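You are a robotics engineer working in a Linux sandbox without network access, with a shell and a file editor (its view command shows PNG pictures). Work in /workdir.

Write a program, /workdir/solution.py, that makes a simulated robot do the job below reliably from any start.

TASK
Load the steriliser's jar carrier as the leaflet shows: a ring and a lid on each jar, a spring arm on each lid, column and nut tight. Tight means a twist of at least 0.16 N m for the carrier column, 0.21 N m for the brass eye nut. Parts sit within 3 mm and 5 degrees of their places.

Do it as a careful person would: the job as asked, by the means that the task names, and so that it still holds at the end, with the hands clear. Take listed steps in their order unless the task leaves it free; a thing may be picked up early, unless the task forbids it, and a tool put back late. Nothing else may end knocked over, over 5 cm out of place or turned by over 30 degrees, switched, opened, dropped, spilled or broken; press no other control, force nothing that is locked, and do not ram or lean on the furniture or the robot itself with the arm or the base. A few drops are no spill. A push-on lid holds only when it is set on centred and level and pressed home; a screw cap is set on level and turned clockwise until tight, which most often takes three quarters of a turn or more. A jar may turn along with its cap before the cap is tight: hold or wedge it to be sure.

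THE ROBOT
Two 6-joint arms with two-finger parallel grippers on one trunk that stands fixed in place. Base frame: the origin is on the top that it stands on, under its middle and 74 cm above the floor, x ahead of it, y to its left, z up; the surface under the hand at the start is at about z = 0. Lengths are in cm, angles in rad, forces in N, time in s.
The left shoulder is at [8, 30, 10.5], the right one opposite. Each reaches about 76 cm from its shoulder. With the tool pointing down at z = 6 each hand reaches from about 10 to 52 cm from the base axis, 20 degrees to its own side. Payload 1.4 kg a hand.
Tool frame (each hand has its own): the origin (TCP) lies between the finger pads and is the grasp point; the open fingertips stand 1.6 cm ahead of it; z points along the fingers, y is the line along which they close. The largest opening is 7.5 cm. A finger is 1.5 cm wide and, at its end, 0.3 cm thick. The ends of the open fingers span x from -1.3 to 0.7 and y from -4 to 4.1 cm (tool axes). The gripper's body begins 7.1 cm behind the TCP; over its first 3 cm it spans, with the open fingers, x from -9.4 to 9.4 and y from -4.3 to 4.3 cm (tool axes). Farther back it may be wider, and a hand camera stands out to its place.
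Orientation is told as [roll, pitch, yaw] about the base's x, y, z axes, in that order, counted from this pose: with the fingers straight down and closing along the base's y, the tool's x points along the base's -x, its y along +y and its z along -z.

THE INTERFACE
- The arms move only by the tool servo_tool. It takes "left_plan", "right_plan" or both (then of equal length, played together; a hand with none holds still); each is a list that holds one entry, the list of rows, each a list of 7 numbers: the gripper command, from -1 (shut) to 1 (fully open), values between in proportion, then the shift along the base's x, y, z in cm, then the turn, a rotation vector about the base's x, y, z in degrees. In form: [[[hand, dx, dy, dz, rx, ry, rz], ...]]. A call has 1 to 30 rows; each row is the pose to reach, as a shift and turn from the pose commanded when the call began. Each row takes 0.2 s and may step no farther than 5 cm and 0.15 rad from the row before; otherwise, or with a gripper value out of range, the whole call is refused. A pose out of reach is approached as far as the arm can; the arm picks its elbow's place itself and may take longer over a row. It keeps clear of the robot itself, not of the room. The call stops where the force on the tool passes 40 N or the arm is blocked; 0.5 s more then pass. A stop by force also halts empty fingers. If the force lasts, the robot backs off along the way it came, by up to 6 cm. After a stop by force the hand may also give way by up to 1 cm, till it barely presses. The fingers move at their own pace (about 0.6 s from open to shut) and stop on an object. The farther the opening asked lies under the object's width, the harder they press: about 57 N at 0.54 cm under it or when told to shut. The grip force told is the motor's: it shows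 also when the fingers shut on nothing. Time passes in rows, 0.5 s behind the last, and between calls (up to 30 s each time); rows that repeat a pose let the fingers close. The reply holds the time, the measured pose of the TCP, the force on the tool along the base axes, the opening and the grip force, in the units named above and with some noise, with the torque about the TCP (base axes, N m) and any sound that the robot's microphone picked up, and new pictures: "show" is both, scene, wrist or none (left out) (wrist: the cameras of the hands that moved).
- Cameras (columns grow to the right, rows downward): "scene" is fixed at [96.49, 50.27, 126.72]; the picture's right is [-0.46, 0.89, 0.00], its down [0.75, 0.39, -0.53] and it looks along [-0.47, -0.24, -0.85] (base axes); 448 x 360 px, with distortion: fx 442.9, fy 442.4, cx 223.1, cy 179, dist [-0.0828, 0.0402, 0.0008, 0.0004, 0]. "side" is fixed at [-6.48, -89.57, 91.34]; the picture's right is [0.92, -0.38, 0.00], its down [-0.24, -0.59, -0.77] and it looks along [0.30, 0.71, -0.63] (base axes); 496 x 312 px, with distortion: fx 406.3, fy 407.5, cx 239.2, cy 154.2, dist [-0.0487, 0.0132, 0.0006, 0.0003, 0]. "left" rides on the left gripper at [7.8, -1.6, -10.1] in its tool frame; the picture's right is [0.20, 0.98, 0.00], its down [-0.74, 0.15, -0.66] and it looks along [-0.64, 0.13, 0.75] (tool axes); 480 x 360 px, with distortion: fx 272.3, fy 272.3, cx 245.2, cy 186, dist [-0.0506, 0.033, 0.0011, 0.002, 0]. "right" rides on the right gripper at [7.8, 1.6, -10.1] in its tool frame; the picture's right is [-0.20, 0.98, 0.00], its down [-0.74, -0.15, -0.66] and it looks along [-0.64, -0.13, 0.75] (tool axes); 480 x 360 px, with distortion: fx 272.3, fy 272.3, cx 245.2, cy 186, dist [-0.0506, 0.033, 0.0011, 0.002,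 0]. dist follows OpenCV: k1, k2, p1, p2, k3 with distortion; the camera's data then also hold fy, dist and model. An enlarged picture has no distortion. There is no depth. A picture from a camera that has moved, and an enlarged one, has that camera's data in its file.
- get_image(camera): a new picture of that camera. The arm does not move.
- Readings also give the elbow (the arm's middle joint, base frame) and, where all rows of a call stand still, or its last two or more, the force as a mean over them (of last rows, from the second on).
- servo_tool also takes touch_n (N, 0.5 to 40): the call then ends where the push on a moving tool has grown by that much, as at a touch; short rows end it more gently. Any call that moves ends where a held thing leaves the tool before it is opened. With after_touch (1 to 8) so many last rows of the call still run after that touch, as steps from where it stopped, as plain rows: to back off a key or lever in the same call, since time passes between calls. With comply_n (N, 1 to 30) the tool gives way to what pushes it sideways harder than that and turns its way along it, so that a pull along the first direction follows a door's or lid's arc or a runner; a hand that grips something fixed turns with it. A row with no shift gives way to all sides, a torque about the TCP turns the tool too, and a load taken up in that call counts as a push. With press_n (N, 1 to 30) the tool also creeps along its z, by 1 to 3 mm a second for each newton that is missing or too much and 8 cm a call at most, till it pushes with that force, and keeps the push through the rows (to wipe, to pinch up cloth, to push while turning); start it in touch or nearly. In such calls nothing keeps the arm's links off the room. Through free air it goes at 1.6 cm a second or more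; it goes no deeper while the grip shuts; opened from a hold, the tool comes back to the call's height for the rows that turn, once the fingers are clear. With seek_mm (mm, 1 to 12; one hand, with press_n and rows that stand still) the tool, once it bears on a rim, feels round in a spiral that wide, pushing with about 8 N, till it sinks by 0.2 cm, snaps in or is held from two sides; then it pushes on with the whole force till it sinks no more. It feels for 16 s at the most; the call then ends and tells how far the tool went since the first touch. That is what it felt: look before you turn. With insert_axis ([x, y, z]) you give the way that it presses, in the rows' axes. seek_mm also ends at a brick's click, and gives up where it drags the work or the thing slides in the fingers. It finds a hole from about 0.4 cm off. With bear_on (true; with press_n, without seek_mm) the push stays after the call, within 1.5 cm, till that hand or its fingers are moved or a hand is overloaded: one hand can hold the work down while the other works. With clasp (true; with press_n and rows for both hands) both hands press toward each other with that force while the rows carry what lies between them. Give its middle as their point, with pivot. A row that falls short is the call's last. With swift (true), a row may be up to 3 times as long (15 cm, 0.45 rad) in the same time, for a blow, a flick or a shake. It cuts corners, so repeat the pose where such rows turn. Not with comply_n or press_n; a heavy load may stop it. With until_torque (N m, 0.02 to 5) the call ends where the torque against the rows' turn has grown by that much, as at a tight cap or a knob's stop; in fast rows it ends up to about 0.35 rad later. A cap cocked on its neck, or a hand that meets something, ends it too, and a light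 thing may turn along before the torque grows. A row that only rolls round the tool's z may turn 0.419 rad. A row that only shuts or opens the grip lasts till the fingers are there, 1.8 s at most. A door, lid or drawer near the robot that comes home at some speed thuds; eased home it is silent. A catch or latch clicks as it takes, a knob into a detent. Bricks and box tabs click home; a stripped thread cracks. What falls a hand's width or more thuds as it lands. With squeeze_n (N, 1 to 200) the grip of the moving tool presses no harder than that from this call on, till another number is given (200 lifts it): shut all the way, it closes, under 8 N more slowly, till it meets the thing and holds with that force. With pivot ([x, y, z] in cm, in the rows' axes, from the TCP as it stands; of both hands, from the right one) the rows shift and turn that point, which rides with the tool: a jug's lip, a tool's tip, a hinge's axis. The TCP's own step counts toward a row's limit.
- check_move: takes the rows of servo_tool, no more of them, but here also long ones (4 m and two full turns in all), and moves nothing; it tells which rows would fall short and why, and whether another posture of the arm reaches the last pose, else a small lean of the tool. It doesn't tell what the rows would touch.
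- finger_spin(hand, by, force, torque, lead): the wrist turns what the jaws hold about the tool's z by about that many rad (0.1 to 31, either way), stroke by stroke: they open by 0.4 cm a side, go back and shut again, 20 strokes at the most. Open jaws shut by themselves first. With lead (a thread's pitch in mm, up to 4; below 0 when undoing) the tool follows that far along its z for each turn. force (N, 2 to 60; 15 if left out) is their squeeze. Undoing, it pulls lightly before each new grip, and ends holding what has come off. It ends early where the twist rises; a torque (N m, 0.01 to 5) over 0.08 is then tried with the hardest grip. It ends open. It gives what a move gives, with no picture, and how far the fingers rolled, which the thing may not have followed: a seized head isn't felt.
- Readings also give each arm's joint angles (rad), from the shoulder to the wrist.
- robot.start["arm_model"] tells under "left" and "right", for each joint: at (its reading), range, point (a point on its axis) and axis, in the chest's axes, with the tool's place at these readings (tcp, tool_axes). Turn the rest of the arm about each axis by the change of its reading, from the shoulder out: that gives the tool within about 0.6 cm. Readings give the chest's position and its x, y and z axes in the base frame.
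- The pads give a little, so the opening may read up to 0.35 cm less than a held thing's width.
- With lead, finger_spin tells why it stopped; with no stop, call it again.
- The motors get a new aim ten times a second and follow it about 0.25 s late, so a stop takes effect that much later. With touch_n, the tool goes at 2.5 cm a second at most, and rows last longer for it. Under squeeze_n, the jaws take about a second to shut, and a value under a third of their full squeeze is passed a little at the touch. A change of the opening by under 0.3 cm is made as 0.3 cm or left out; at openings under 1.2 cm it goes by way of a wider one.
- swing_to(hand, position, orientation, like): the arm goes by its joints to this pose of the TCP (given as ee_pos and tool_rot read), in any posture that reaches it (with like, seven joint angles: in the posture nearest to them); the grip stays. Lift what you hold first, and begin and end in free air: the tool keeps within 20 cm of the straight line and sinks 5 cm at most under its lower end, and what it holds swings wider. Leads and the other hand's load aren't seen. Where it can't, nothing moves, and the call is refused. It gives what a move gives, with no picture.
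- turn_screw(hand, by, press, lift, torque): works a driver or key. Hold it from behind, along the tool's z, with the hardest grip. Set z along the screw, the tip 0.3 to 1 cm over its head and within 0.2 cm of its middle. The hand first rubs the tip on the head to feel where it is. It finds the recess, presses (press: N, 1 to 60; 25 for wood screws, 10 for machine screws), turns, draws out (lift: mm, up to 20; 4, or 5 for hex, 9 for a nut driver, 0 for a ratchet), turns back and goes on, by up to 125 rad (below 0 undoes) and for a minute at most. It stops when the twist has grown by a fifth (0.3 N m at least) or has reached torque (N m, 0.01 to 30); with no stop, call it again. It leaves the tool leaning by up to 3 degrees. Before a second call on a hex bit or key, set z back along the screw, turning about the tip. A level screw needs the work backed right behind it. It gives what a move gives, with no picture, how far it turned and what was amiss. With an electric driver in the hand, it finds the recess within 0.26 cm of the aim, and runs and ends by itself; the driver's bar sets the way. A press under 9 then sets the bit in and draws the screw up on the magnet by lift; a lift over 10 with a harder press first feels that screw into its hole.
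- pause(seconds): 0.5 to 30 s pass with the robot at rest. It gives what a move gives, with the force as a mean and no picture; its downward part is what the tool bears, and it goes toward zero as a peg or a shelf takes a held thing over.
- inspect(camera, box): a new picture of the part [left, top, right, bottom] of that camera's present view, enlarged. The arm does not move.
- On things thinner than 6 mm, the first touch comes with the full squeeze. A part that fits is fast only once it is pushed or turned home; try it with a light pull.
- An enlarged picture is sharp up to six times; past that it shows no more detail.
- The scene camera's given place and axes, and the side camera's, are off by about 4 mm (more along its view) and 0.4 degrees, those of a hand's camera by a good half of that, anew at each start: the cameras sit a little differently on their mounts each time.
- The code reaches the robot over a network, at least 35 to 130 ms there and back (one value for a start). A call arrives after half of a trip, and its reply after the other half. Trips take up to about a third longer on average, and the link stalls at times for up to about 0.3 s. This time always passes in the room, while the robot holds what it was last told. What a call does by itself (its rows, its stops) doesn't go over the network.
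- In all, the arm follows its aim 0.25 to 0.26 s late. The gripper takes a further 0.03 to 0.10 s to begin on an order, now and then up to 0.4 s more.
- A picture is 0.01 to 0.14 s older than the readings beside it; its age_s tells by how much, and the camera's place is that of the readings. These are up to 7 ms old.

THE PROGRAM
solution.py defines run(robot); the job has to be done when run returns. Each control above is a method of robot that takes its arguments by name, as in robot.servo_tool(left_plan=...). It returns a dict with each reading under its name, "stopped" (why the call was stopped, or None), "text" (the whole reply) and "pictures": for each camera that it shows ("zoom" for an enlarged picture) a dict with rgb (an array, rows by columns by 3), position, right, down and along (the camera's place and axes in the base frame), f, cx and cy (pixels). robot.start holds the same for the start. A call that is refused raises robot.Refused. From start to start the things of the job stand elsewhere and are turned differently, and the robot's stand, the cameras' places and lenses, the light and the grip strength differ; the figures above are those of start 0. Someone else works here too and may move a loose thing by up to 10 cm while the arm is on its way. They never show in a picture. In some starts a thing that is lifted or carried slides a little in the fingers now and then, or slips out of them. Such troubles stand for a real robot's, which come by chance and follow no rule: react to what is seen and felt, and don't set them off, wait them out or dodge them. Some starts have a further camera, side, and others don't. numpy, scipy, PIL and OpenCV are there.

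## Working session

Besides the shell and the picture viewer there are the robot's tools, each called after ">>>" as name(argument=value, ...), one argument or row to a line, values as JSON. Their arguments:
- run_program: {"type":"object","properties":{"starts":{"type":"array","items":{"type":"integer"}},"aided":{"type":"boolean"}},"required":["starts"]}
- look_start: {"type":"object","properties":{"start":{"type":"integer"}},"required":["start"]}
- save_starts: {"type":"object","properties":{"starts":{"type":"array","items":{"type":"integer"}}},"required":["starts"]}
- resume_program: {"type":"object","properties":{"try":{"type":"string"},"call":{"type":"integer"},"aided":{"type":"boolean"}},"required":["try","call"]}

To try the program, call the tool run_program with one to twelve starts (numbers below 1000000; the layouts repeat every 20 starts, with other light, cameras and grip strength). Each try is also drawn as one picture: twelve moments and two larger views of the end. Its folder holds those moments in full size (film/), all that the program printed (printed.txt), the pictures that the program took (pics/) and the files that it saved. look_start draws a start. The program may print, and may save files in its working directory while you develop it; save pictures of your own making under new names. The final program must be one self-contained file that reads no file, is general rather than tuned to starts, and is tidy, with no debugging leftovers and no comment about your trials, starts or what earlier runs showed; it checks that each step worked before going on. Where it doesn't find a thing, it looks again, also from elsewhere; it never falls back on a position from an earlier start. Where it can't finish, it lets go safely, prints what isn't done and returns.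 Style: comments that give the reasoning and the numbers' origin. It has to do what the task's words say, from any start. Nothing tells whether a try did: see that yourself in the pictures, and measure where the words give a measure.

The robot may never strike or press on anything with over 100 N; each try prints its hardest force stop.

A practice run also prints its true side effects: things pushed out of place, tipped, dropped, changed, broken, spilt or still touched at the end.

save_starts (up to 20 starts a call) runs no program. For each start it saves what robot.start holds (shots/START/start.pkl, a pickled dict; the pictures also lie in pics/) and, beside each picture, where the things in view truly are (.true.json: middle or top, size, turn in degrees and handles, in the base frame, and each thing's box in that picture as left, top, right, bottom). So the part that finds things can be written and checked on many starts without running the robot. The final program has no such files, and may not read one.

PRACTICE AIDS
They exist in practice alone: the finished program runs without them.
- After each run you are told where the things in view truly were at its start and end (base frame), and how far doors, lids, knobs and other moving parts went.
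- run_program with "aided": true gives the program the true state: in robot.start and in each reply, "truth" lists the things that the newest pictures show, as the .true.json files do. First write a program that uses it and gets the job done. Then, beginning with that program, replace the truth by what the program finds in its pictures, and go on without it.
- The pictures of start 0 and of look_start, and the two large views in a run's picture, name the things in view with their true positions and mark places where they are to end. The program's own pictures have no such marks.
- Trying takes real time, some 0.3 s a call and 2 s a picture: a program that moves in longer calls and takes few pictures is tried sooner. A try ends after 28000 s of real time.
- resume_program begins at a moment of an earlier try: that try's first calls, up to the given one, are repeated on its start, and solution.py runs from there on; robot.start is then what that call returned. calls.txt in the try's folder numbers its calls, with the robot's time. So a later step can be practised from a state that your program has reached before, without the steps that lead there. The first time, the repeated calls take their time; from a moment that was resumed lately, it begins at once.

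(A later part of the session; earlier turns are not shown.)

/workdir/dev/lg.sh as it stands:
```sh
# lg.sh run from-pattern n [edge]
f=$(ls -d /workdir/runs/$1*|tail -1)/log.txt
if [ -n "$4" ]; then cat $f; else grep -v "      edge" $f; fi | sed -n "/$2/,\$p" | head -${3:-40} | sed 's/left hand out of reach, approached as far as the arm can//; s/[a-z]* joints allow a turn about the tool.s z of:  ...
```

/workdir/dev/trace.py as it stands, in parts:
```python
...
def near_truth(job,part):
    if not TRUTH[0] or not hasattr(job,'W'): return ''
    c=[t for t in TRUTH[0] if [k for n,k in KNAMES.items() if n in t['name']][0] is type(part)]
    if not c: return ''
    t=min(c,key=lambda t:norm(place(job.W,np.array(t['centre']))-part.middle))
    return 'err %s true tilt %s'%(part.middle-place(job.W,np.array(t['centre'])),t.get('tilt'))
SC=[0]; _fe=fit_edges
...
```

>>> run_program(
  starts=[86,90,93,96,88,102,95,100,101,89,91,99],
  aided=true,
)

```text
start 86: the program ran to its end; ended at 2036 s after 1118 calls; force stops 0; side effects: none; picture: runs/041_start86/film.png
truly, at the start (base frame, cm): round carrier base middle [32.6, 12.2, 1.0], turned -92.0 degrees; small cherry jar middle [28.4, 53.8, 4.3], turned -169.0 degrees; rubber jar ring middle [27.4, -7.2, 1.8], turned -89.0 degrees; glass jar lid middle [35.9, -15.2, 1.5], turned -127.0 degrees; small cherry jar middle [21.3, 44.9, 3.9], turned 3.0 degrees; rubber jar ring middle [27.5, -16.7, 1.8], turned -89.0 degrees; glass jar lid middle [36.5, -30.2, 1.5], turned -85.0 degrees; small cherry jar middle [39.7, 48.8, 4.3], turned 14.0 degrees; rubber jar ring middle [27.7, -26.2, 1.8], turned -89.0 degrees; glass jar lid middle [47.5, -9.7, 1.5], turned -92.0 degrees; small cherry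 jar middle [47.8, 54.5, 4.3], turned -176.0 degrees; rubber jar ring middle [36.4, -7.1, 1.8], turned -89.0 degrees; glass jar lid middle [45.5, -16.4, 1.5], turned -89.0 degrees; four-armed lid spring middle [37.4, 29.3, 1.4], turned 104.0 degrees; carrier column middle [21.2, 31.8, 1.4], turned 126.0 degrees; brass eye nut middle [45.2, -33.2, 1.4], turned -99.0 degrees
truly, at the end (base frame, cm): round carrier base middle [32.6, 12.3, 1.0], turned -92.0 degrees; small cherry jar middle [37.3, 16.5, 4.3], turned -54.0 degrees; rubber jar ring middle [36.9, 7.5, 6.9], turned 90.0 degrees; glass jar lid middle [36.8, 7.6, 7.7], turned -101.0 degrees; small cherry jar middle [36.9, 7.6, 4.3], turned 133.0 degrees; rubber jar ring middle [27.9, 7.9, 6.9], turned -74.0 degrees; glass jar lid middle [28.2, 17.0, 7.7], turned -163.0 degrees; small cherry jar middle [27.9, 7.9, 4.3], turned 87.0 degrees; rubber jar ring middle [28.2, 17.0, 6.9], turned -15.0 degrees; glass jar lid middle [37.3, 16.4, 7.7], turned -34.0 degrees; small cherry jar middle [28.2, 17.0, 4.3], turned 105.0 degrees; rubber jar ring middle [37.3, 16.5, 6.9], turned 114.0 degrees; glass jar lid middle [27.8, 7.9, 7.7], turned -47.0 degrees; four-armed lid spring middle [32.5, 12.3, 9.1], turned 133.0 degrees; carrier column middle [32.6, 12.3, 6.1], turned 114.0 degrees; brass eye nut middle [32.6, 12.2, 12.0], turned -13.0 degrees
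The carrier is loaded.

start 90: the program ran to its end; ended at 2146 s after 1129 calls; force stops 0; side effects: none; picture: runs/041_start90/film.png
truly, at the start (base frame, cm): round carrier base middle [25.8, 24.6, 1.0], turned -95.0 degrees; small cherry jar middle [19.2, 65.9, 4.3], turned 12.0 degrees; rubber jar ring middle [21.7, 3.8, 1.8], turned -94.0 degrees; glass jar lid middle [30.0, -6.3, 1.5], turned -94.0 degrees; small cherry jar middle [21.8, 56.5, 4.3], turned -90.0 degrees; rubber jar ring middle [21.0, -5.7, 1.8], turned -94.0 degrees; glass jar lid middle [29.0, -19.2, 1.5], turned 147.0 degrees; small cherry jar middle [27.5, 64.6, 4.3], turned 130.0 degrees; rubber jar ring middle [20.4, -15.2, 1.8], turned -94.0 degrees; glass jar lid middle [39.6, 2.5, 1.5], turned -94.0 degrees; small cherry jar middle [39.8, 65.5, 4.3], turned -90.0 degrees; rubber jar ring middle [30.7, 3.1, 1.8], turned -94.0 degrees; glass jar lid middle [40.8, -10.6, 1.5], turned 0.0 degrees; four-armed lid spring middle [35.3, 40.6, 1.5], turned 52.0 degrees; carrier column middle [8.2, 47.5, 1.4], turned 177.0 degrees; brass eye nut middle [41.8, -18.0, 2.2], turned 99.0 degrees
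truly, at the end (base frame, cm): round carrier base middle [26.1, 24.7, 1.0], turned -98.0 degrees; small cherry jar middle [31.2, 28.6, 4.3], turned -158.0 degrees; rubber jar ring middle [30.1, 19.6, 6.9], turned 30.0 degrees; glass jar lid middle [31.2, 28.5, 7.7], turned -10.0 degrees; small cherry jar middle [30.0, 19.6, 4.3], turned -69.0 degrees; rubber jar ring middle [21.1, 20.8, 6.9], turned 90.0 degrees; glass jar lid middle [22.2, 29.8, 7.7], turned 137.0 degrees; small cherry jar middle [21.0, 20.9, 4.3], turned 58.0 degrees; rubber jar ring middle [22.3, 29.8, 6.9], turned -1.0 degrees; glass jar lid middle [29.9, 19.6, 7.7], turned -60.0 degrees; small cherry jar middle [22.3, 29.9, 4.3], turned -158.0 degrees; rubber jar ring middle [31.3, 28.6, 6.9], turned -168.0 degrees; glass jar lid middle [21.0, 20.8, 7.7], turned 56.0 degrees; four-armed lid spring middle [26.1, 24.6, 9.1], turned 37.0 degrees; carrier column middle [26.1, 24.7, 6.1], turned 65.0 degrees; brass eye nut middle [26.1, 24.7, 12.0], turned -104.0 degrees
the eye nut is not where it was
The carrier is loaded.

start 93: the program ran to its end; ended at 1420 s after 736 calls; force stops 0; side effects: none; picture: runs/041_start93/film.png
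truly, at the start (base frame, cm): round carrier base middle [32.5, 19.8, 1.0], turned -101.0 degrees; small cherry jar middle [7.5, 46.2, 3.5], turned -117.0 degrees; rubber jar ring middle [27.6, -1.7, 1.8], turned -92.0 degrees; glass jar lid middle [36.9, -18.1, 1.5], turned 6.0 degrees; small cherry jar middle [27.5, 38.1, 4.3], turned -97.0 degrees; rubber jar ring middle [27.3, -11.2, 1.8], turned -92.0 degrees; glass jar lid middle [48.6, -10.0, 1.5], turned -25.0 degrees; small cherry jar middle [35.3, 51.2, 4.3], turned 7.0 degrees; rubber jar ring middle [26.9, -20.7, 1.8], turned -92.0 degrees; glass jar lid middle [44.7, -0.2, 1.5], turned -93.0 degrees; small cherry jar middle [35.9, 60.4, 4.3], turned -81.0 degrees; rubber jar ring middle [36.6, -2.0, 1.8], turned -92.0 degrees; glass jar lid middle [50.7, -21.0, 1.2], turned 1.0 degrees; four-armed lid spring middle [39.7, 36.3, 1.5], turned 3.0 degrees; carrier column middle [18.7, 40.1, 1.4], turned -135.0 degrees; brass eye nut middle [34.7, -26.2, 2.2], turned -53.0 degrees
truly, at the end (base frame, cm): round carrier base middle [32.5, 19.8, 1.0], turned -101.0 degrees; small cherry jar middle [36.1, 14.5, 4.3], turned 97.0 degrees; rubber jar ring middle [36.2, 14.5, 7.0], turned -63.0 degrees; glass jar lid middle [36.9, -18.2, 1.5], turned 6.0 degrees; small cherry jar middle [37.8, 23.3, 4.3], turned -150.0 degrees; rubber jar ring middle [27.2, 16.0, 7.0], turned 123.0 degrees; glass jar lid middle [48.6, -10.1, 1.5], turned -25.0 degrees; small cherry jar middle [27.2, 16.1, 4.3], turned -63.0 degrees; rubber jar ring middle [31.4, 23.3, 4.7], turned -113.0 degrees; glass jar lid middle [44.7, -0.2, 1.5], turned -93.0 degrees; small cherry jar middle [29.0, 25.1, 4.3], turned -140.0 degrees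; rubber jar ring middle [37.9, 23.2, 7.0], turned 82.0 degrees; glass jar lid middle [50.7, -21.0, 1.2], turned 1.0 degrees; four-armed lid spring middle [10.3, 54.4, 0.7], turned 21.0 degrees; carrier column middle [32.5, 19.8, 6.1], turned 120.0 degrees; brass eye nut middle [34.7, -26.2, 2.2], turned -53.0 degrees
the column is not where it was
the column is not where it was
the ring is not where it was
no hand can get the ring to its place
no hand can get the ring to its place
no hand can get the ring to its place
no hand can get the ring to its place
no hand can get the ring to its place
Not done: no hand can get the ring to its place. On the carrier so far: ['column', 'jar', 'jar', 'jar', 'jar', 'ring', 'ring', 'ring']

start 96: the program ran to its end; ended at 2120 s after 1105 calls; force stops 0; side effects: none; picture: runs/041_start96/film.png
truly, at the start (base frame, cm): round carrier base middle [31.1, 23.6, 1.0], turned -100.0 degrees; small cherry jar middle [20.2, 63.5, 3.9], turned 22.0 degrees; rubber jar ring middle [26.9, 5.3, 1.8], turned -91.0 degrees; glass jar lid middle [35.7, -4.4, 1.5], turned -91.0 degrees; small cherry jar middle [21.7, 42.8, 4.1], turned -20.0 degrees; rubber jar ring middle [26.7, -4.2, 1.8], turned -91.0 degrees; glass jar lid middle [39.5, -12.3, 1.5], turned 174.0 degrees; small cherry jar middle [32.4, 67.0, 4.3], turned 90.0 degrees; rubber jar ring middle [26.6, -13.7, 1.8], turned -91.0 degrees; glass jar lid middle [44.9, 4.9, 1.5], turned -91.0 degrees; small cherry jar middle [48.5, 66.8, 4.3], turned -51.0 degrees; rubber jar ring middle [35.9, 5.1, 1.8], turned -91.0 degrees; glass jar lid middle [48.6, -7.2, 1.5], turned 134.0 degrees; four-armed lid spring middle [38.0, 52.1, 1.5], turned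 93.0 degrees; carrier column middle [15.9, 52.9, 1.4], turned -40.0 degrees; brass eye nut middle [54.9, -17.9, 1.1], turned -130.0 degrees
truly, at the end (base frame, cm): round carrier base middle [30.9, 23.7, 1.0], turned -100.0 degrees; small cherry jar middle [36.1, 27.3, 4.3], turned 55.0 degrees; rubber jar ring middle [34.5, 18.5, 6.9], turned -43.0 degrees; glass jar lid middle [34.5, 18.5, 7.7], turned -147.0 degrees; small cherry jar middle [34.5, 18.5, 4.3], turned 179.0 degrees; rubber jar ring middle [25.7, 20.1, 6.9], turned -64.0 degrees; glass jar lid middle [25.7, 20.2, 7.7], turned -121.0 degrees; small cherry jar middle [25.7, 20.1, 4.3], turned 4.0 degrees; rubber jar ring middle [27.2, 28.8, 6.9], turned 5.0 degrees; glass jar lid middle [36.0, 27.4, 7.7], turned -26.0 degrees; small cherry jar middle [27.2, 28.9, 4.3], turned -153.0 degrees; rubber jar ring middle [36.1, 27.3, 6.9], turned -4.0 degrees; glass jar lid middle [27.1, 28.9, 7.7], turned 152.0 degrees; four-armed lid spring middle [30.8, 23.8, 9.1], turned 125.0 degrees; carrier column middle [30.9, 23.7, 6.1], turned -25.0 degrees; brass eye nut middle [30.9, 23.7, 12.0], turned -100.0 degrees
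the jar is not where it was
The carrier is loaded.

start 88: the program ran to its end; ended at 2150 s after 1144 calls; force stops 0; side effects: none; picture: runs/041_start88/film.png
truly, at the start (base frame, cm): round carrier base middle [29.8, 23.0, 1.0], turned 8.0 degrees; small cherry jar middle [14.9, 69.0, 3.5], turned 68.0 degrees; rubber jar ring middle [26.8, 4.0, 1.8], turned -90.0 degrees; glass jar lid middle [35.3, -3.5, 1.5], turned 11.0 degrees; small cherry jar middle [23.8, 42.3, 4.3], turned -116.0 degrees; rubber jar ring middle [26.8, -5.5, 1.8], turned -90.0 degrees; glass jar lid middle [40.8, -18.7, 1.5], turned -172.0 degrees; small cherry jar middle [35.8, 65.5, 4.3], turned -90.0 degrees; rubber jar ring middle [26.8, -15.0, 1.8], turned -90.0 degrees; glass jar lid middle [47.4, 6.3, 1.5], turned -2.0 degrees; small cherry jar middle [47.3, 67.9, 4.3], turned 167.0 degrees; rubber jar ring middle [35.8, 4.0, 1.8], turned -90.0 degrees; glass jar lid middle [44.8, -5.5, 1.5], turned -90.0 degrees; four-armed lid spring middle [40.8, 46.1, 1.5], turned 70.0 degrees; carrier column middle [18.5, 53.8, 1.4], turned -135.0 degrees; brass eye nut middle [42.6, -11.9, 2.2], turned 155.0 degrees
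truly, at the end (base frame, cm): round carrier base middle [29.7, 23.1, 1.0], turned 8.0 degrees; small cherry jar middle [33.5, 28.2, 4.3], turned -56.0 degrees; rubber jar ring middle [34.6, 19.3, 6.9], turned -75.0 degrees; glass jar lid middle [34.6, 19.3, 7.7], turned -176.0 degrees; small cherry jar middle [34.7, 19.3, 4.3], turned -65.0 degrees; rubber jar ring middle [25.9, 18.2, 6.9], turned 179.0 degrees; glass jar lid middle [24.6, 27.1, 7.7], turned -46.0 degrees; small cherry jar middle [25.8, 18.1, 4.3], turned -19.0 degrees; rubber jar ring middle [24.7, 27.1, 6.9], turned 120.0 degrees; glass jar lid middle [33.4, 28.2, 7.7], turned -26.0 degrees; small cherry jar middle [24.6, 27.1, 4.3], turned 51.0 degrees; rubber jar ring middle [33.6, 28.2, 6.9], turned -48.0 degrees; glass jar lid middle [25.7, 18.2, 7.7], turned -81.0 degrees; four-armed lid spring middle [29.7, 23.2, 9.1], turned 142.0 degrees; carrier column middle [29.7, 23.1, 6.1], turned -126.0 degrees; brass eye nut middle [29.7, 23.1, 12.0], turned -118.0 degrees
The carrier is loaded.

start 102: the program ran to its end; ended at 1902 s after 994 calls; force stops 0; side effects: none; picture: runs/041_start102/film.png
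truly, at the start (base frame, cm): round carrier base middle [36.0, 18.6, 1.0], turned -170.0 degrees; small cherry jar middle [27.8, 58.0, 4.3], turned -85.0 degrees; rubber jar ring middle [26.8, -1.0, 1.8], turned -90.0 degrees; glass jar lid middle [35.8, -10.5, 1.5], turned -90.0 degrees; small cherry jar middle [25.9, 42.5, 4.3], turned 98.0 degrees; rubber jar ring middle [26.8, -10.5, 1.8], turned -90.0 degrees; glass jar lid middle [36.8, -26.3, 1.2], turned 70.0 degrees; small cherry jar middle [34.9, 59.7, 4.3], turned -85.0 degrees; rubber jar ring middle [26.8, -20.0, 1.8], turned -90.0 degrees; glass jar lid middle [44.8, -1.0, 1.5], turned -90.0 degrees; small cherry jar middle [50.0, 62.5, 4.0], turned 126.0 degrees; rubber jar ring middle [35.8, -1.0, 1.8], turned -90.0 degrees; glass jar lid middle [44.8, -10.5, 1.5], turned -90.0 degrees; four-armed lid spring middle [42.5, 40.3, 1.5], turned 88.0 degrees; carrier column middle [24.4, 38.0, 2.3], turned 86.0 degrees; brass eye nut middle [61.3, -7.9, 1.4], turned -106.0 degrees
truly, at the end (base frame, cm): round carrier base middle [36.3, 18.5, 1.0], turned -170.0 degrees; small cherry jar middle [40.0, 23.8, 4.3], turned -152.0 degrees; rubber jar ring middle [41.4, 14.9, 6.9], turned -61.0 degrees; glass jar lid middle [39.9, 23.9, 7.7], turned 24.0 degrees; small cherry jar middle [41.4, 14.9, 4.3], turned 76.0 degrees; rubber jar ring middle [32.4, 13.3, 6.9], turned 90.0 degrees; glass jar lid middle [31.1, 22.1, 7.7], turned 92.0 degrees; small cherry jar middle [32.5, 13.3, 4.3], turned 145.0 degrees; rubber jar ring middle [31.2, 22.2, 6.9], turned 66.0 degrees; glass jar lid middle [41.3, 14.9, 7.7], turned -50.0 degrees; small cherry jar middle [31.1, 22.2, 4.3], turned 18.0 degrees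; rubber jar ring middle [40.0, 23.9, 6.9], turned -180.0 degrees; glass jar lid middle [32.4, 13.4, 7.7], turned -172.0 degrees; four-armed lid spring middle [36.3, 18.5, 9.1], turned 144.0 degrees; carrier column middle [36.3, 18.5, 6.1], turned -111.0 degrees; brass eye nut middle [36.3, 18.5, 12.0], turned -89.0 degrees
The carrier is loaded.

start 95: the program ran to its end; ended at 2187 s after 1146 calls; force stops 0; side effects: none; picture: runs/041_start95/film.png
truly, at the start (base frame, cm): round carrier base middle [21.3, 12.6, 1.0], turned -92.0 degrees; small cherry jar middle [4.9, 44.1, 3.5], turned 153.0 degrees; rubber jar ring middle [26.6, -4.9, 1.8], turned -89.0 degrees; glass jar lid middle [35.3, -12.2, 1.5], turned 14.0 degrees; small cherry jar middle [17.1, 42.4, 3.5], turned -63.0 degrees; rubber jar ring middle [26.9, -14.4, 1.8], turned -89.0 degrees; glass jar lid middle [38.9, -27.6, 1.5], turned 155.0 degrees; small cherry jar middle [30.6, 57.0, 4.3], turned 173.0 degrees; rubber jar ring middle [27.1, -23.9, 1.8], turned -89.0 degrees; glass jar lid middle [44.3, 0.5, 1.5], turned -124.0 degrees; small cherry jar middle [48.0, 52.6, 4.3], turned 11.0 degrees; rubber jar ring middle [35.6, -4.7, 1.8], turned -89.0 degrees; glass jar lid middle [44.9, -13.9, 1.5], turned -89.0 degrees; four-armed lid spring middle [40.8, 34.1, 1.5], turned -25.0 degrees; carrier column middle [19.2, 34.0, 1.4], turned -126.0 degrees; brass eye nut middle [47.5, -22.1, 2.2], turned 54.0 degrees
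truly, at the end (base frame, cm): round carrier base middle [21.4, 12.6, 1.0], turned -93.0 degrees; small cherry jar middle [25.7, 7.9, 4.3], turned 31.0 degrees; rubber jar ring middle [25.7, 7.9, 6.9], turned 61.0 degrees; glass jar lid middle [16.8, 8.4, 7.7], turned -6.0 degrees; small cherry jar middle [16.8, 8.4, 4.3], turned 69.0 degrees; rubber jar ring middle [26.0, 16.8, 6.9], turned -14.0 degrees; glass jar lid middle [17.1, 17.3, 7.7], turned 65.0 degrees; small cherry jar middle [26.0, 16.9, 4.3], turned -143.0 degrees; rubber jar ring middle [17.1, 17.3, 6.9], turned -1.0 degrees; glass jar lid middle [25.7, 8.0, 7.7], turned -123.0 degrees; small cherry jar middle [17.1, 17.3, 4.3], turned 73.0 degrees; rubber jar ring middle [16.8, 8.4, 6.9], turned -134.0 degrees; glass jar lid middle [26.0, 16.9, 7.7], turned -138.0 degrees; four-armed lid spring middle [21.4, 12.6, 9.1], turned 44.0 degrees; carrier column middle [21.4, 12.6, 6.1], turned -153.0 degrees; brass eye nut middle [21.4, 12.6, 12.0], turned 115.0 degrees
the column is not where it was
the jar is not where it was
the spring is not where it was
The carrier is loaded.

start 100: the program ran to its end; ended at 2092 s after 1072 calls; force stops 0; side effects: none; picture: runs/041_start100/film.png
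truly, at the start (base frame, cm): round carrier base middle [27.9, 13.1, 1.0], turned 77.0 degrees; small cherry jar middle [20.1, 56.4, 3.9], turned -41.0 degrees; rubber jar ring middle [26.7, -6.1, 1.8], turned -90.0 degrees; glass jar lid middle [35.7, -15.6, 1.5], turned -90.0 degrees; small cherry jar middle [17.1, 42.7, 3.5], turned 117.0 degrees; rubber jar ring middle [26.7, -15.6, 1.8], turned -90.0 degrees; glass jar lid middle [50.5, -25.0, 1.2], turned -89.0 degrees; small cherry jar middle [35.8, 55.5, 4.3], turned -90.0 degrees; rubber jar ring middle [26.6, -25.1, 1.8], turned -90.0 degrees; glass jar lid middle [46.4, -1.7, 1.5], turned 88.0 degrees; small cherry jar middle [48.8, 56.9, 4.3], turned -153.0 degrees; rubber jar ring middle [35.7, -6.1, 1.8], turned -90.0 degrees; glass jar lid middle [49.6, -11.2, 1.4], turned -107.0 degrees; four-armed lid spring middle [40.3, 40.0, 2.5], turned -45.0 degrees; carrier column middle [17.7, 32.4, 1.4], turned 100.0 degrees; brass eye nut middle [36.6, -21.4, 2.2], turned 161.0 degrees
truly, at the end (base frame, cm): round carrier base middle [27.9, 13.2, 1.0], turned 77.0 degrees; small cherry jar middle [33.3, 16.6, 4.3], turned -69.0 degrees; rubber jar ring middle [31.3, 7.8, 6.9], turned 91.0 degrees; glass jar lid middle [33.3, 16.6, 7.7], turned -25.0 degrees; small cherry jar middle [31.2, 7.8, 4.3], turned -76.0 degrees; rubber jar ring middle [22.3, 9.8, 6.9], turned -120.0 degrees; glass jar lid middle [24.5, 18.7, 7.7], turned 77.0 degrees; small cherry jar middle [22.4, 9.8, 4.3], turned 153.0 degrees; rubber jar ring middle [24.6, 18.7, 6.9], turned -53.0 degrees; glass jar lid middle [31.2, 7.9, 7.7], turned 120.0 degrees; small cherry jar middle [24.5, 18.7, 4.3], turned 103.0 degrees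; rubber jar ring middle [33.3, 16.6, 6.9], turned -127.0 degrees; glass jar lid middle [22.4, 9.8, 7.7], turned -76.0 degrees; four-armed lid spring middle [27.8, 13.2, 9.1], turned -148.0 degrees; carrier column middle [27.9, 13.2, 6.1], turned -45.0 degrees; brass eye nut middle [27.9, 13.2, 12.0], turned -106.0 degrees
the ring is not where it was
The carrier is loaded.

start 101: the program ran to its end; ended at 2021 s after 1089 calls; force stops 0; side effects: none; picture: runs/041_start101/film.png
truly, at the start (base frame, cm): round carrier base middle [31.7, 24.0, 1.0], turned -72.0 degrees; small cherry jar middle [26.8, 65.5, 4.3], turned -90.0 degrees; rubber jar ring middle [27.1, 4.6, 1.8], turned -90.0 degrees; glass jar lid middle [36.0, -5.0, 1.5], turned -90.0 degrees; small cherry jar middle [18.3, 51.8, 3.5], turned -35.0 degrees; rubber jar ring middle [27.0, -4.9, 1.8], turned -90.0 degrees; glass jar lid middle [37.4, -16.6, 1.5], turned 30.0 degrees; small cherry jar middle [34.2, 57.1, 4.3], turned -74.0 degrees; rubber jar ring middle [27.0, -14.4, 1.8], turned -90.0 degrees; glass jar lid middle [46.4, 3.6, 1.5], turned -71.0 degrees; small cherry jar middle [51.2, 53.1, 3.9], turned 109.0 degrees; rubber jar ring middle [36.1, 4.5, 1.8], turned -90.0 degrees; glass jar lid middle [45.0, -5.0, 1.5], turned -90.0 degrees; four-armed lid spring middle [40.4, 40.0, 1.4], turned -93.0 degrees; carrier column middle [19.7, 41.8, 1.4], turned 169.0 degrees; brass eye nut middle [45.0, -18.6, 2.2], turned 40.0 degrees
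truly, at the end (base frame, cm): round carrier base middle [31.9, 24.0, 1.0], turned -72.0 degrees; small cherry jar middle [29.1, 18.3, 4.3], turned 8.0 degrees; rubber jar ring middle [37.7, 21.0, 6.9], turned -60.0 degrees; glass jar lid middle [37.6, 20.9, 7.7], turned -72.0 degrees; small cherry jar middle [37.6, 21.0, 4.3], turned 102.0 degrees; rubber jar ring middle [29.2, 18.3, 6.9], turned 150.0 degrees; glass jar lid middle [26.1, 26.9, 7.7], turned 3.0 degrees; small cherry jar middle [34.8, 29.6, 4.3], turned -101.0 degrees; rubber jar ring middle [26.2, 26.8, 6.9], turned 20.0 degrees; glass jar lid middle [34.9, 29.5, 7.7], turned -65.0 degrees; small cherry jar middle [26.2, 26.8, 4.3], turned 30.0 degrees; rubber jar ring middle [34.9, 29.6, 6.9], turned 145.0 degrees; glass jar lid middle [29.0, 18.2, 7.7], turned 28.0 degrees; four-armed lid spring middle [31.9, 23.9, 9.1], turned -27.0 degrees; carrier column middle [31.9, 24.0, 6.1], turned 65.0 degrees; brass eye nut middle [31.9, 24.0, 12.0], turned -30.0 degrees
The carrier is loaded.

start 89: the program ran to its end; ended at 2080 s after 1113 calls; force stops 1, the hardest at 50 N; side effects: none; picture: runs/041_start89/film.png
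truly, at the start (base frame, cm): round carrier base middle [28.1, 14.2, 1.0], turned 167.0 degrees; small cherry jar middle [24.9, 55.8, 4.3], turned 4.0 degrees; rubber jar ring middle [27.9, -6.0, 1.8], turned -91.0 degrees; glass jar lid middle [36.6, -15.7, 1.5], turned -91.0 degrees; small cherry jar middle [17.3, 33.1, 3.5], turned 140.0 degrees; rubber jar ring middle [27.6, -15.5, 1.8], turned -91.0 degrees; glass jar lid middle [38.9, -23.6, 1.5], turned 13.0 degrees; small cherry jar middle [35.8, 55.5, 4.3], turned -90.0 degrees; rubber jar ring middle [27.4, -25.0, 1.8], turned -91.0 degrees; glass jar lid middle [45.9, -6.4, 1.5], turned -91.0 degrees; small cherry jar middle [44.8, 55.5, 4.3], turned -90.0 degrees; rubber jar ring middle [36.9, -6.2, 1.8], turned -91.0 degrees; glass jar lid middle [44.2, -15.4, 1.5], turned 99.0 degrees; four-armed lid spring middle [40.3, 40.0, 2.5], turned -45.0 degrees; carrier column middle [25.2, 40.7, 2.0], turned 109.0 degrees; brass eye nut middle [45.3, -33.6, 1.4], turned 98.0 degrees
truly, at the end (base frame, cm): round carrier base middle [28.0, 14.4, 1.0], turned 167.0 degrees; small cherry jar middle [33.3, 17.7, 4.3], turned 139.0 degrees; rubber jar ring middle [31.4, 8.9, 6.9], turned 87.0 degrees; glass jar lid middle [33.2, 17.7, 7.7], turned -59.0 degrees; small cherry jar middle [31.4, 8.9, 4.3], turned 80.0 degrees; rubber jar ring middle [22.6, 10.9, 6.9], turned 180.0 degrees; glass jar lid middle [24.5, 19.9, 7.7], turned 88.0 degrees; small cherry jar middle [22.5, 11.0, 4.3], turned 122.0 degrees; rubber jar ring middle [24.6, 19.9, 6.9], turned -131.0 degrees; glass jar lid middle [31.4, 9.0, 7.7], turned 177.0 degrees; small cherry jar middle [24.5, 19.8, 4.3], turned -169.0 degrees;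 rubber jar ring middle [33.4, 17.7, 6.9], turned -112.0 degrees; glass jar lid middle [22.4, 11.0, 7.7], turned 116.0 degrees; four-armed lid spring middle [27.9, 14.4, 9.1], turned -58.0 degrees; carrier column middle [28.0, 14.4, 6.1], turned 68.0 degrees; brass eye nut middle [28.0, 14.4, 12.0], turned -51.0 degrees
the column is not where it was
the ring is not where it was
The carrier is loaded.

start 91: the program ran to its end; ended at 1973 s after 1045 calls; force stops 0; side effects: none; picture: runs/041_start91/film.png
truly, at the start (base frame, cm): round carrier base middle [27.2, 13.9, 1.0], turned -177.0 degrees; small cherry jar middle [23.8, 48.8, 4.3], turned -122.0 degrees; rubber jar ring middle [26.8, -6.0, 1.8], turned -90.0 degrees; glass jar lid middle [35.8, -15.5, 1.5], turned -90.0 degrees; small cherry jar middle [17.6, 32.1, 3.5], turned -98.0 degrees; rubber jar ring middle [26.8, -15.5, 1.8], turned -90.0 degrees; glass jar lid middle [41.6, -26.1, 1.5], turned -137.0 degrees; small cherry jar middle [39.4, 56.3, 4.3], turned 159.0 degrees; rubber jar ring middle [26.8, -25.0, 1.8], turned -90.0 degrees; glass jar lid middle [44.8, -6.0, 1.5], turned -90.0 degrees; small cherry jar middle [48.3, 56.3, 4.3], turned 46.0 degrees; rubber jar ring middle [35.8, -6.0, 1.8], turned -90.0 degrees; glass jar lid middle [47.3, -14.2, 1.5], turned 28.0 degrees; four-armed lid spring middle [41.0, 35.5, 2.1], turned -96.0 degrees; carrier column middle [26.5, 32.2, 2.2], turned 110.0 degrees; brass eye nut middle [50.5, -27.9, 1.4], turned -4.0 degrees
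truly, at the end (base frame, cm): round carrier base middle [27.3, 13.8, 1.0], turned -178.0 degrees; small cherry jar middle [31.5, 18.4, 4.3], turned -45.0 degrees; rubber jar ring middle [31.9, 9.4, 6.9], turned 91.0 degrees; glass jar lid middle [31.5, 18.4, 7.7], turned 19.0 degrees; small cherry jar middle [31.8, 9.4, 4.3], turned -154.0 degrees; rubber jar ring middle [22.9, 9.0, 6.9], turned -139.0 degrees; glass jar lid middle [22.5, 18.1, 7.7], turned 165.0 degrees; small cherry jar middle [22.9, 9.1, 4.3], turned 10.0 degrees; rubber jar ring middle [22.6, 18.1, 6.9], turned -92.0 degrees; glass jar lid middle [31.9, 9.3, 7.7], turned -106.0 degrees; small cherry jar middle [22.6, 18.2, 4.3], turned -42.0 degrees; rubber jar ring middle [31.5, 18.4, 6.9], turned -112.0 degrees; glass jar lid middle [22.8, 9.1, 7.7], turned 61.0 degrees; four-armed lid spring middle [27.3, 13.7, 9.1], turned -42.0 degrees; carrier column middle [27.3, 13.8, 6.1], turned 136.0 degrees; brass eye nut middle [27.3, 13.8, 12.0], turned -130.0 degrees
the jar is not where it was
The carrier is loaded.

start 99: the program ran to its end; ended at 1895 s after 1026 calls; force stops 0; side effects: none; picture: runs/041_start99/film.png
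truly, at the start (base frame, cm): round carrier base middle [25.5, 24.7, 1.0], turned 165.0 degrees; small cherry jar middle [23.4, 65.4, 4.3], turned 4.0 degrees; rubber jar ring middle [22.8, 3.5, 1.8], turned -94.0 degrees; glass jar lid middle [31.1, -6.6, 1.5], turned -94.0 degrees; small cherry jar middle [14.6, 57.3, 3.9], turned -117.0 degrees; rubber jar ring middle [22.1, -6.0, 1.8], turned -94.0 degrees; glass jar lid middle [33.4, -18.3, 1.5], turned -129.0 degrees; small cherry jar middle [30.6, 64.9, 4.3], turned -91.0 degrees; rubber jar ring middle [21.5, -15.4, 1.8], turned -94.0 degrees; glass jar lid middle [40.1, 5.7, 1.5], turned 171.0 degrees; small cherry jar middle [38.8, 65.9, 4.3], turned -47.0 degrees; rubber jar ring middle [31.8, 2.9, 1.8], turned -94.0 degrees; glass jar lid middle [42.3, -3.2, 1.5], turned 15.0 degrees; four-armed lid spring middle [34.8, 49.3, 2.5], turned -46.0 degrees; carrier column middle [13.4, 47.5, 1.3], turned -168.0 degrees; brass eye nut middle [43.1, -18.4, 2.2], turned 175.0 degrees
truly, at the end (base frame, cm): round carrier base middle [25.6, 24.7, 1.0], turned 165.0 degrees; small cherry jar middle [28.6, 19.2, 4.3], turned 91.0 degrees; rubber jar ring middle [31.1, 27.8, 6.9], turned -79.0 degrees; glass jar lid middle [28.5, 19.2, 7.7], turned -65.0 degrees; small cherry jar middle [31.0, 27.8, 4.3], turned 165.0 degrees; rubber jar ring middle [22.4, 30.1, 6.9], turned 18.0 degrees; glass jar lid middle [20.0, 21.5, 7.7], turned -82.0 degrees; small cherry jar middle [22.4, 30.2, 4.3], turned -5.0 degrees; rubber jar ring middle [20.0, 21.5, 6.9], turned -86.0 degrees; glass jar lid middle [30.9, 27.8, 7.7], turned -174.0 degrees; small cherry jar middle [20.0, 21.5, 4.3], turned -74.0 degrees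; rubber jar ring middle [28.6, 19.1, 6.9], turned 87.0 degrees; glass jar lid middle [22.3, 30.3, 7.7], turned 8.0 degrees; four-armed lid spring middle [25.5, 24.7, 9.1], turned -151.0 degrees; carrier column middle [25.6, 24.7, 6.1], turned -104.0 degrees; brass eye nut middle [25.6, 24.7, 12.0], turned -102.0 degrees
the jar is not where it was
The carrier is loaded.
```

```bash
cd /workdir; grep -n "FILL\|SEARCH\|!!" runs/041_start93/log.txt | cut -c1-120 | head -50; bash dev/lg.sh 041_start93 "FILL 9" 70
```

```text
19:#125 v57 FILL 1 column t=247.0
46:#167 v67 !! set_down Lost the column is not where it was
47:#167 v67 SEARCH column [11.  59.5  5.3]
60:#195 v76 !! set_down Lost the column is not where it was
61:#195 v76 SEARCH column [15.09 64.48 10.4 ]
151:#419 v111 FILL 2 jar t=878.1
172:#447 v118 FILL 3 jar t=926.6
192:#473 v125 FILL 4 jar t=970.5
216:#502 v132 FILL 5 jar t=1016.4
244:#539 v141 FILL 6 ring t=1076.0
270:#569 v149 FILL 7 ring t=1121.5
295:#600 v157 FILL 8 ring t=1173.4
321:#632 v165 FILL 9 ring t=1228.6
335:#647 v168 !! line_up Lost the ring is not where it was
336:#647 v168 SEARCH ring [29.04 24.56 12.91]
#632 v165 FILL 9 ring t=1228.6
#632 v165 take left ring [26.05 -20.74 1.78] lean 20 tool z [.24 -.25 -.94]
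#635 v166 see ring True .87 moved [.05 -.1 .23] .5deg tilt .7 err [.08 -.07 .21] tt 0
#638 v167 see ring True .86 moved [-.11 -.02 -.01] .1deg tilt .8 err [-.03 -.09 .21] tt 0
#644 v167 shut w .48 gf 12.7 miss [-.03 -.07 .54] F [-.2 3.8 1.6] [-.2 1.9 .5] dt 2.5
#646 v168 see ring held True .80 moved [-.02 -.04 .02] 1.4deg tilt 2.1 err [-.1 -.13 .26] tt 1
#646 v168 took True w .48 [.08 -.04 .17]
#646 v168 put ring
#647 v168 [servo_tool stopped: stopped in row 25 (left hand): the held thing left the tool; the commanded pose is now the measured one]
#647 v168 !! line_up Lost the ring is not where it was
#647 v168 SEARCH ring [29.04 24.56 12.91]
#661 v174 confirm ring False .12 [35.95 14.68 5.57] moved 2.0 tilt 4.4 err [.65 .25 -1.43] tt 0
#663 v175 confirm ring False .03 [40.08 24.35 2.9] moved .7 tilt 8.4 err [3.09 1.21 -4.1] tt 0
#663 v175 SURVEY
#710 v196 confirm ring True .83 [26.38 16.01 6.88] moved 3.4 tilt .8 err [.09 .08 -.12] tt 0
#712 v197 confirm ring True .41 [37.5 24.97 2.72] moved 4.6 tilt 20.3 err [.51 1.83 -4.28] tt 0
#712 v197 take left spring [38.91 36.36 1.33] lean 0 tool z [0. -0. -1.]
#715 v198 see spring True .48 moved [.05 .11 .03] .1deg tilt .2 err [.18 .23 -.14] tt 0
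#718 v199 see spring True .46 moved [.04 .02 .05] .5deg tilt .7 err [.22 .25 -.09] tt 0
#722 v199 shut w 2.74 gf 26.3 miss [.1 .06 .24] F [-2. -.6 .5] [-2. -1.4 1.2] dt 2.1
#724 v200 see spring held True .56 moved [-.03 -.04 -.06] .4deg tilt .3 err [.18 .15 -.09] tt 0
#724 v200 took True w 2.74 [.15 0. .06]
#724 v200 set down spring
#726 v201 see spring held True .64 moved [-0. -.04 .04] .3deg tilt .4 err [.02 .47 0.] tt 1
#733 v202 see spring True .62 moved [-.1 -.23 .02] .5deg tilt .5 err [.04 .46 .02] tt 0
```

View /workdir/runs/041_start93/end.png

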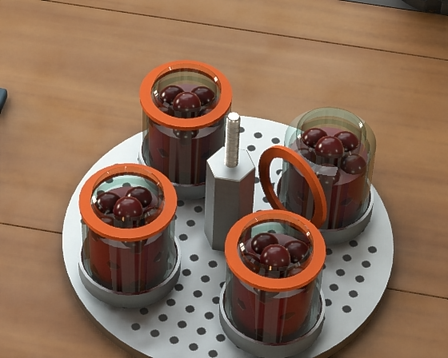

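```bash
cd /workdir; bash dev/lg.sh 041_start93 "FILL 1 " 75
```

```text
#125 v57 FILL 1 column t=247.0
#125 v57 take left column [15.05 37.53 1.41] lean 105 tool z [-.04 -.32 -.95]
#129 v58 see column True .70 moved [-.04 -.1 -.01] .2deg tilt 90.1 err [-2.76 -2.59 -0.] tt 90
#131 v59 see column True .65 moved [-0. 0. 0.] .2deg tilt 90.1 err [-2.77 -2.59 -0.] tt 90
#134 v59 shut w 2.7 gf 31.2 miss [0. -0. -.08] F [.3 0. .1] [.4 .2 .9] dt 1.8
#136 v60 see column held True .62 moved [.08 -.06 -.06] .3deg tilt 89.0 err [-2.74 -2.56 -.02] tt 91
#136 v60 took True w 2.7 [-.01 -.05 .02]
#136 v60 set down column
#138 v61 see column held True .66 moved [-.13 -.06 -.03] .2deg tilt 90.7 err [2.98 -2.52 .05] tt 90
#145 v62 see column True .77 moved [.46 .6 -.07] 1.0deg tilt 89.5 err [2.88 -2.38 .14] tt 92
#145 v62 take left column [11.44 60.23 1.44] lean 50 tool z [-.45 .45 -.77]
#148 v63 see column True .55 moved [-0. .08 .13] 1.1deg tilt 88.4 err [2.88 -2.3 .27] tt 92
#151 v64 see column True .56 moved [-.03 0. .02] .1deg tilt 88.3 err [2.85 -2.3 .29] tt 92
#156 v64 shut w 2.81 gf 31.8 miss [-.01 -.05 .04] F [-1.9 -2.4 -1.] [-.7 -.6 -.6] dt 1.9
#158 v65 see column held True .53 moved [-.02 -.01 -.03] .7deg tilt 88.2 err [2.8 -2.39 .28] tt 92
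#158 v65 took True w 2.81 [.02 -.04 .09]
#158 v65 set down column
#160 v66 see column held True .44 moved [.05 -0. -.07] 3.3deg tilt 1.7 err [.25 .63 4.08] tt 177
#165 v66 [call 165 text: heard: thud]
#167 v67 see column False .06 moved [0. 0. 0.] .0deg tilt .0 err [-3.15 -5.82 4.] tt 92
#167 v67 !! set_down Lost the column is not where it was
#167 v67 SEARCH column [11. 59.5 5.3]
#181 v73 confirm column True .54 [14.26 65.58 1.55] moved .1 tilt 93.0 err [.11 .26 .25] tt 92
#181 v73 take left column [14.26 65.58 1.55] lean 55 tool z [.31 .53 -.79]
#184 v74 see column True .52 moved [-.04 .12 -.02] .5deg tilt 92.5 err [.07 .37 .22] tt 92
#187 v75 see column True .52 moved [-.05 .06 -.01] .1deg tilt 92.5 err [.03 .43 .21] tt 92
#191 v75 shut w 2.81 gf 32.0 miss [-.02 .04 -.07] F [.8 -1.4 0.] [.1 -2.1 .1] dt 2.0
#193 v76 see column held True .56 moved [-.06 .14 0.] 2.4deg tilt 92.7 err [.03 .45 .3] tt 92
#193 v76 took True w 2.81 [-.08 -.1 0.]
#193 v76 set down column
#195 v76 [servo_tool stopped: stopped in row 8 (left hand): the held thing left the tool; the commanded pose is now the measured one]
#195 v76 !! set_down Lost the column is not where it was
#195 v76 SEARCH column [15.09 64.48 10.4]
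#209 v82 confirm column True .65 [24.51 67.25 1.45] moved .2 tilt 92.2 err [.06 .32 .15] tt 92
#209 v82 take left column [24.51 67.25 1.45] lean 120 tool z [.46 .06 -.88]
#213 v83 see column True .80 moved [-.08 .09 .01] .2deg tilt 92.4 err [-.03 .4 .15] tt 92
#216 v84 see column True .81 moved [.02 -.01 .01] .1deg tilt 92.4 err [-.01 .4 .17] tt 92
#219 v84 shut w 2.81 gf 31.0 miss [.05 -.01 .06] F [0. -.9 .6] [-.7 .2 -.3] dt 1.9
#221 v85 see column held True .76 moved [.03 -.1 -.02] 1.1deg tilt 91.7 err [.16 .36 .3] tt 92
#221 v85 took True w 2.81 [-.09 .19 .11]
#221 v85 set down column
#223 v86 see column held True .75 moved [.1 -.04 .01] .3deg tilt 89.3 err [.02 .34 .18] tt 89
#230 v87 see column True .73 moved [.08 .05 -.1] .1deg tilt 90.0 err [.05 .34 .22] tt 92
#230 v87 take left column [11.1 62.66 1.52] lean 50 tool z [-.59 .25 -.77]
#233 v88 see column True .62 moved [.04 .09 .01] 2.3deg tilt 92.3 err [.08 .43 .23] tt 92
#235 v89 see column True .62 moved [.1 -.04 -.04] .4deg tilt 92.5 err [.18 .39 .19] tt 92
#241 v89 shut w 2.81 gf 31.0 miss [-.1 .09 -.08] F [1. -.8 -.9] [.2 -1.7 -.1] dt 1.8
#243 v90 see column held True .61 moved [-.07 .07 -.01] 1.0deg tilt 92.3 err [.17 .39 .25] tt 92
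#243 v90 took True w 2.81 [-.06 .06 -.12]
#243 v90 set down column
#245 v91 see column held True .61 moved [-.02 -.08 -.12] .1deg tilt .5 err [.11 .32 .29] tt 1
#252 v92 see column True .57 moved [.04 .18 .02] 1.1deg tilt 1.1 err [-.01 .36 .02] tt 0
#252 v92 take left column [11.04 62.68 5.32] lean 0 tool z [-.02 0. -1.]
#255 v93 see column True .57 moved [-.1 .04 -.05] .8deg tilt .5 err [-.11 .41 -.03] tt 0
#258 v94 see column True .56 moved [.1 .06 .05] 1.0deg tilt .8 err [-.02 .46 .02] tt 0
#264 v94 shut w 2.48 gf 32.0 miss [.05 0. .04] F [0. .9 .1] [.6 1.3 -.4] dt 2.0
#266 v95 see column held True .51 moved [-.04 -.09 .09] .5deg tilt .8 err [.05 .37 .17] tt 0
#266 v95 took True w 2.48 [-.16 .08 -.11]
#266 v95 put column
#271 v96 plate True [.09 .09 .02] .2deg .61
#272 v97 see column held True .67 moved [-.11 -.03 .05] .3deg tilt .5 err [.06 .06 -.1] tt 1
#278 v97 lowered True [-.09 -.09 .27] [-1.7 .4 -.4]
#282 v98 plate True [-.01 -.02 .01] -.1deg .72
#283 v99 see column True .63 moved [-.03 -.05 .29] .1deg tilt .1 err [.06 .05 -.09] tt 0
#283 v99 check column True off [-.01 -.03 -.01] [.04 -.12 0.]
#288 v100 plate True [.04 -.05 -.07] -.1deg .71
#291 v100 shut w 2.48 gf 15.8 miss [-.01 -.03 -.02] F [1.7 -.3 1.2] [1. .4 .2] dt 3.5
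#300 v100 stroke 18 False [.04 .02 .05 0. .08 .01 .07 .01 .02] [(-101.0, 1.0), (3.0, 1.5), (-46.0, 6.4), (-53.0, 2.2)]
#305 v101 plate True [-.04 -.02 -0.] -.1deg .70
#308 v101 shut w 2.66 gf 16.4 miss [.04 .04 -.01] F [.6 -.2 -.1] [0. 1.4 .2] dt 3.3
#317 v101 stroke 18 False [.1 .01 .03 .02 .03 .03 .04 .05 .06] [(-101.0, 1.0), (3.0, 1.5), (140.0, 6.4), (-53.0, 2.2)]
#322 v102 plate True [.01 -.03 .05] -.0deg .70
#324 v102 shut w 2.77 gf 13.7 miss [-.02 -.09 .08] F [-.9 .7 -.1] [.4 .4 .3] dt 3.3
#333 v102 stroke 18 False [.04 .05 .04 .06 .02 .02 .01 .01 .05] [(-101.0, 1.0), (3.0, 1.5), (-31.0, 6.3), (-53.0, 2.2)]
#338 v103 plate True [-.01 .03 -.04] .0deg .69
```

```bash
cd /workdir; for r in runs/041*; do echo "== $r"; grep -v "      edge" $r/log.txt | grep "FAILED\|False\|!!\|stopped\|SURVEY\|NUDGE\|SEARCH" | grep -v "stroke\|torque\|tighten" | sed 's/  */ /g; s/\[ /[/g; s/ \]/]/g; s/true tilt/tt/; s/\([^0-9]\)0\.\([0-9]\)/\1.\2/g; s/; the commanded.*//' | cut -c1-130 | tail -n +2 | head -14; done
```

```text
== runs/041_start100
#493 v128 plate False [0. 0. 0.] .0deg .30
#550 v142 !! take Lost the ring is not where it was
#550 v142 SEARCH ring [26.87 -25.3 2.05]
#582 v151 plate False [0. 0. 0.] .0deg .28
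#594 v154 plate False [0. 0. 0.] .0deg .28
#648 v170 plate False [0. 0. 0.] .0deg .34
#649 v171 check lid False off [-.48 -.32 .15] [3.05 -.64 -0.]
#798 v209 plate False [0. 0. 0.] .0deg .11
#815 v214 took False w 4.53 None
== runs/041_start101
#523 v136 plate False [0. 0. 0.] .0deg .14
#535 v139 plate False [0. 0. 0.] .0deg .14
#580 v152 plate False [0. 0. 0.] .0deg .36
#592 v155 plate False [0. 0. 0.] .0deg .34
#624 v164 check lid False off [-.21 -.2 .17] [4.5 -5.32 -0.]
#696 v184 plate False [0. 0. 0.] .0deg .11
#710 v188 check spring False off [-.14 .08 -.21] [-.12 -0. 9.4]
== runs/041_start102
#646 v170 plate False [0. 0. 0.] .0deg .37
#658 v173 plate False [0. 0. 0.] .0deg .43
#728 v191 plate False [0. 0. 0.] .0deg .20
== runs/041_start86
#542 v137 plate False [0. 0. 0.] .0deg .23
#554 v140 plate False [0. 0. 0.] .0deg .19
#569 v145 plate False [0. 0. 0.] .0deg .32
#581 v148 plate False [0. 0. 0.] .0deg .35
#598 v153 plate False [0. 0. 0.] .0deg .42
#610 v156 plate False [0. 0. 0.] .0deg .36
#1026 v234 [servo_tool stopped: stopped in row 7 (left hand): the held thing left the tool
== runs/041_start88
#560 v150 check lid False off [-.27 -.1 .11] [4.03 -4.44 -0.]
#615 v165 plate False [0. 0. 0.] .0deg .35
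#662 v178 plate False [0. 0. 0.] .0deg .12
#674 v181 plate False [0. 0. 0.] .0deg .15
#692 v186 plate False [0. 0. 0.] .0deg .14
#710 v191 took False w 4.54 None
== runs/041_start89
#164 v66 [servo_tool stopped: stopped in row 4 (left hand): the force on the tool passed its limit at 50 N (the readings are from 
#165 v67 see column False .11 moved [0. 0. 0.] .0deg tilt .0 err [1.72 -4.54 4.] tt 92
#165 v67 !! set_down Lost the column is not where it was
#165 v67 SEARCH column [12.5 55. 5.3]
#627 v164 !! take Lost the ring is not where it was
#627 v164 SEARCH ring [27.66 -25.69 1.98]
#693 v182 plate False [0. 0. 0.] .0deg .39
#705 v185 plate False [0. 0. 0.] .0deg .40
#720 v190 plate False [0. 0. 0.] .0deg .39
#732 v193 plate False [0. 0. 0.] .0deg .29
#778 v206 plate False [0. 0. 0.] .0deg .17
#790 v209 plate False [0. 0. 0.] .0deg .17
#791 v210 check lid False off [-.74 -.36 .19] [1.73 -1.33 -0.]
#846 v225 plate False [0. 0. 0.] .0deg .40
== runs/041_start90
#631 v167 took False w 7.52 None
#675 v179 plate False [0. 0. 0.] .0deg .14
#740 v194 see eye nut False .02 moved [0. 0. 0.] .0deg tilt 2.0 err [-3.74 7.2 .13] tt 0
#740 v194 !! take Lost the eye nut is not where it was
#740 v194 SEARCH eye nut [42.76 17.68 2.33]
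#1023 v222 [servo_tool stopped: stopped in row 1 (left hand): the held thing left the tool
== runs/041_start91
#326 v86 see jar False .04 moved [0. 0. 0.] .0deg tilt .4 err [-.83 -8.9 -.18] tt 0
#326 v86 !! take Lost the jar is not where it was
#326 v86 SEARCH jar [18.27 31.78 3.32]
#563 v152 check ring False off [-.07 .01 .44] [2.12 -9.57 -0.]
#563 v152 NUDGE [-.07 .01 .44] [-.17 -.04 .99]
#606 v162 check lid False off [.12 -.2 -.19] [3.44 4.19 -0.]
#675 v182 plate False [0. 0. 0.] .0deg .14
#687 v185 plate False [0. 0. 0.] .0deg .19
== runs/041_start93
#167 v67 see column False .06 moved [0. 0. 0.] .0deg tilt .0 err [-3.15 -5.82 4.] tt 92
#167 v67 !! set_down Lost the column is not where it was
#167 v67 SEARCH column [11. 59.5 5.3]
#195 v76 [servo_tool stopped: stopped in row 8 (left hand): the held thing left the tool
#195 v76 !! set_down Lost the column is not where it was
#195 v76 SEARCH column [15.09 64.48 10.4]
#647 v168 [servo_tool stopped: stopped in row 25 (left hand): the held thing left the tool
#647 v168 !! line_up Lost the ring is not where it was
#647 v168 SEARCH ring [29.04 24.56 12.91]
#661 v174 confirm ring False .12 [35.95 14.68 5.57] moved 2.0 tilt 4.4 err [.65 .25 -1.43] tt 0
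#663 v175 confirm ring False .03 [40.08 24.35 2.9] moved .7 tilt 8.4 err [3.09 1.21 -4.1] tt 0
#663 v175 SURVEY
== runs/041_start95
#169 v66 see column False .11 moved [0. 0. 0.] .0deg tilt .0 err [-2.9 4.52 4.] tt 92
#169 v66 !! set_down Lost the column is not where it was
#169 v66 SEARCH column [12.5 58. 5.3]
#457 v117 [servo_tool stopped: stopped in row 7 (left hand): the held thing left the tool
#457 v117 !! line Lost the jar is not where it was
#457 v117 SEARCH jar [47.79 52.53 7.96]
#611 v161 plate False [0. 0. 0.] .0deg .19
#639 v170 check lid False off [-.06 .86 .24] [-7.58 -.27 0.]
#677 v182 plate False [0. 0. 0.] .0deg .27
#689 v185 plate False [0. 0. 0.] .0deg .31
#705 v190 plate False [0. 0. 0.] .0deg .25
#717 v193 plate False [0. 0. 0.] .0deg .22
#783 v210 [servo_tool stopped: stopped in row 5 (left hand): the held thing left the tool
#783 v210 !! line_up Lost the spring is not where it was
== runs/041_start96
#325 v84 see jar False .03 moved [0. 0. 0.] .0deg tilt 15.9 err [6.91 -4.08 .38] tt 0
#325 v84 !! take Lost the jar is not where it was
#325 v84 SEARCH jar [20.67 43.1 3.88]
#599 v158 check lid False off [-.1 .17 -.05] [-5.61 -2.23 0.]
#683 v182 check lid False off [.34 .31 -.25] [-.79 4. 0.]
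#757 v202 plate False [0. 0. 0.] .0deg .15
#802 v213 see eye nut False .27 moved [0. 0. 0.] .0deg tilt 90.4 err [-.16 .6 .07] tt 117
== runs/041_start99
#386 v98 [servo_tool stopped: stopped in row 5 (left hand): the held thing left the tool
#386 v98 !! line_up Lost the jar is not where it was
#386 v98 SEARCH jar [20.75 59.42 12.88]
#592 v153 plate False [0. 0. 0.] .0deg .27
#604 v156 plate False [0. 0. 0.] .0deg .26
#621 v161 plate False [0. 0. 0.] .0deg .51
#633 v164 plate False [0. 0. 0.] .0deg .38
#724 v189 check lid False off [-.51 -.29 .03] [3.69 -1.94 -0.]
#763 v201 plate False [0. 0. 0.] .0deg .18
#816 v214 plate False [0. 0. 0.] .0deg .37
#829 v217 plate False [0. 0. 0.] .0deg .28
```

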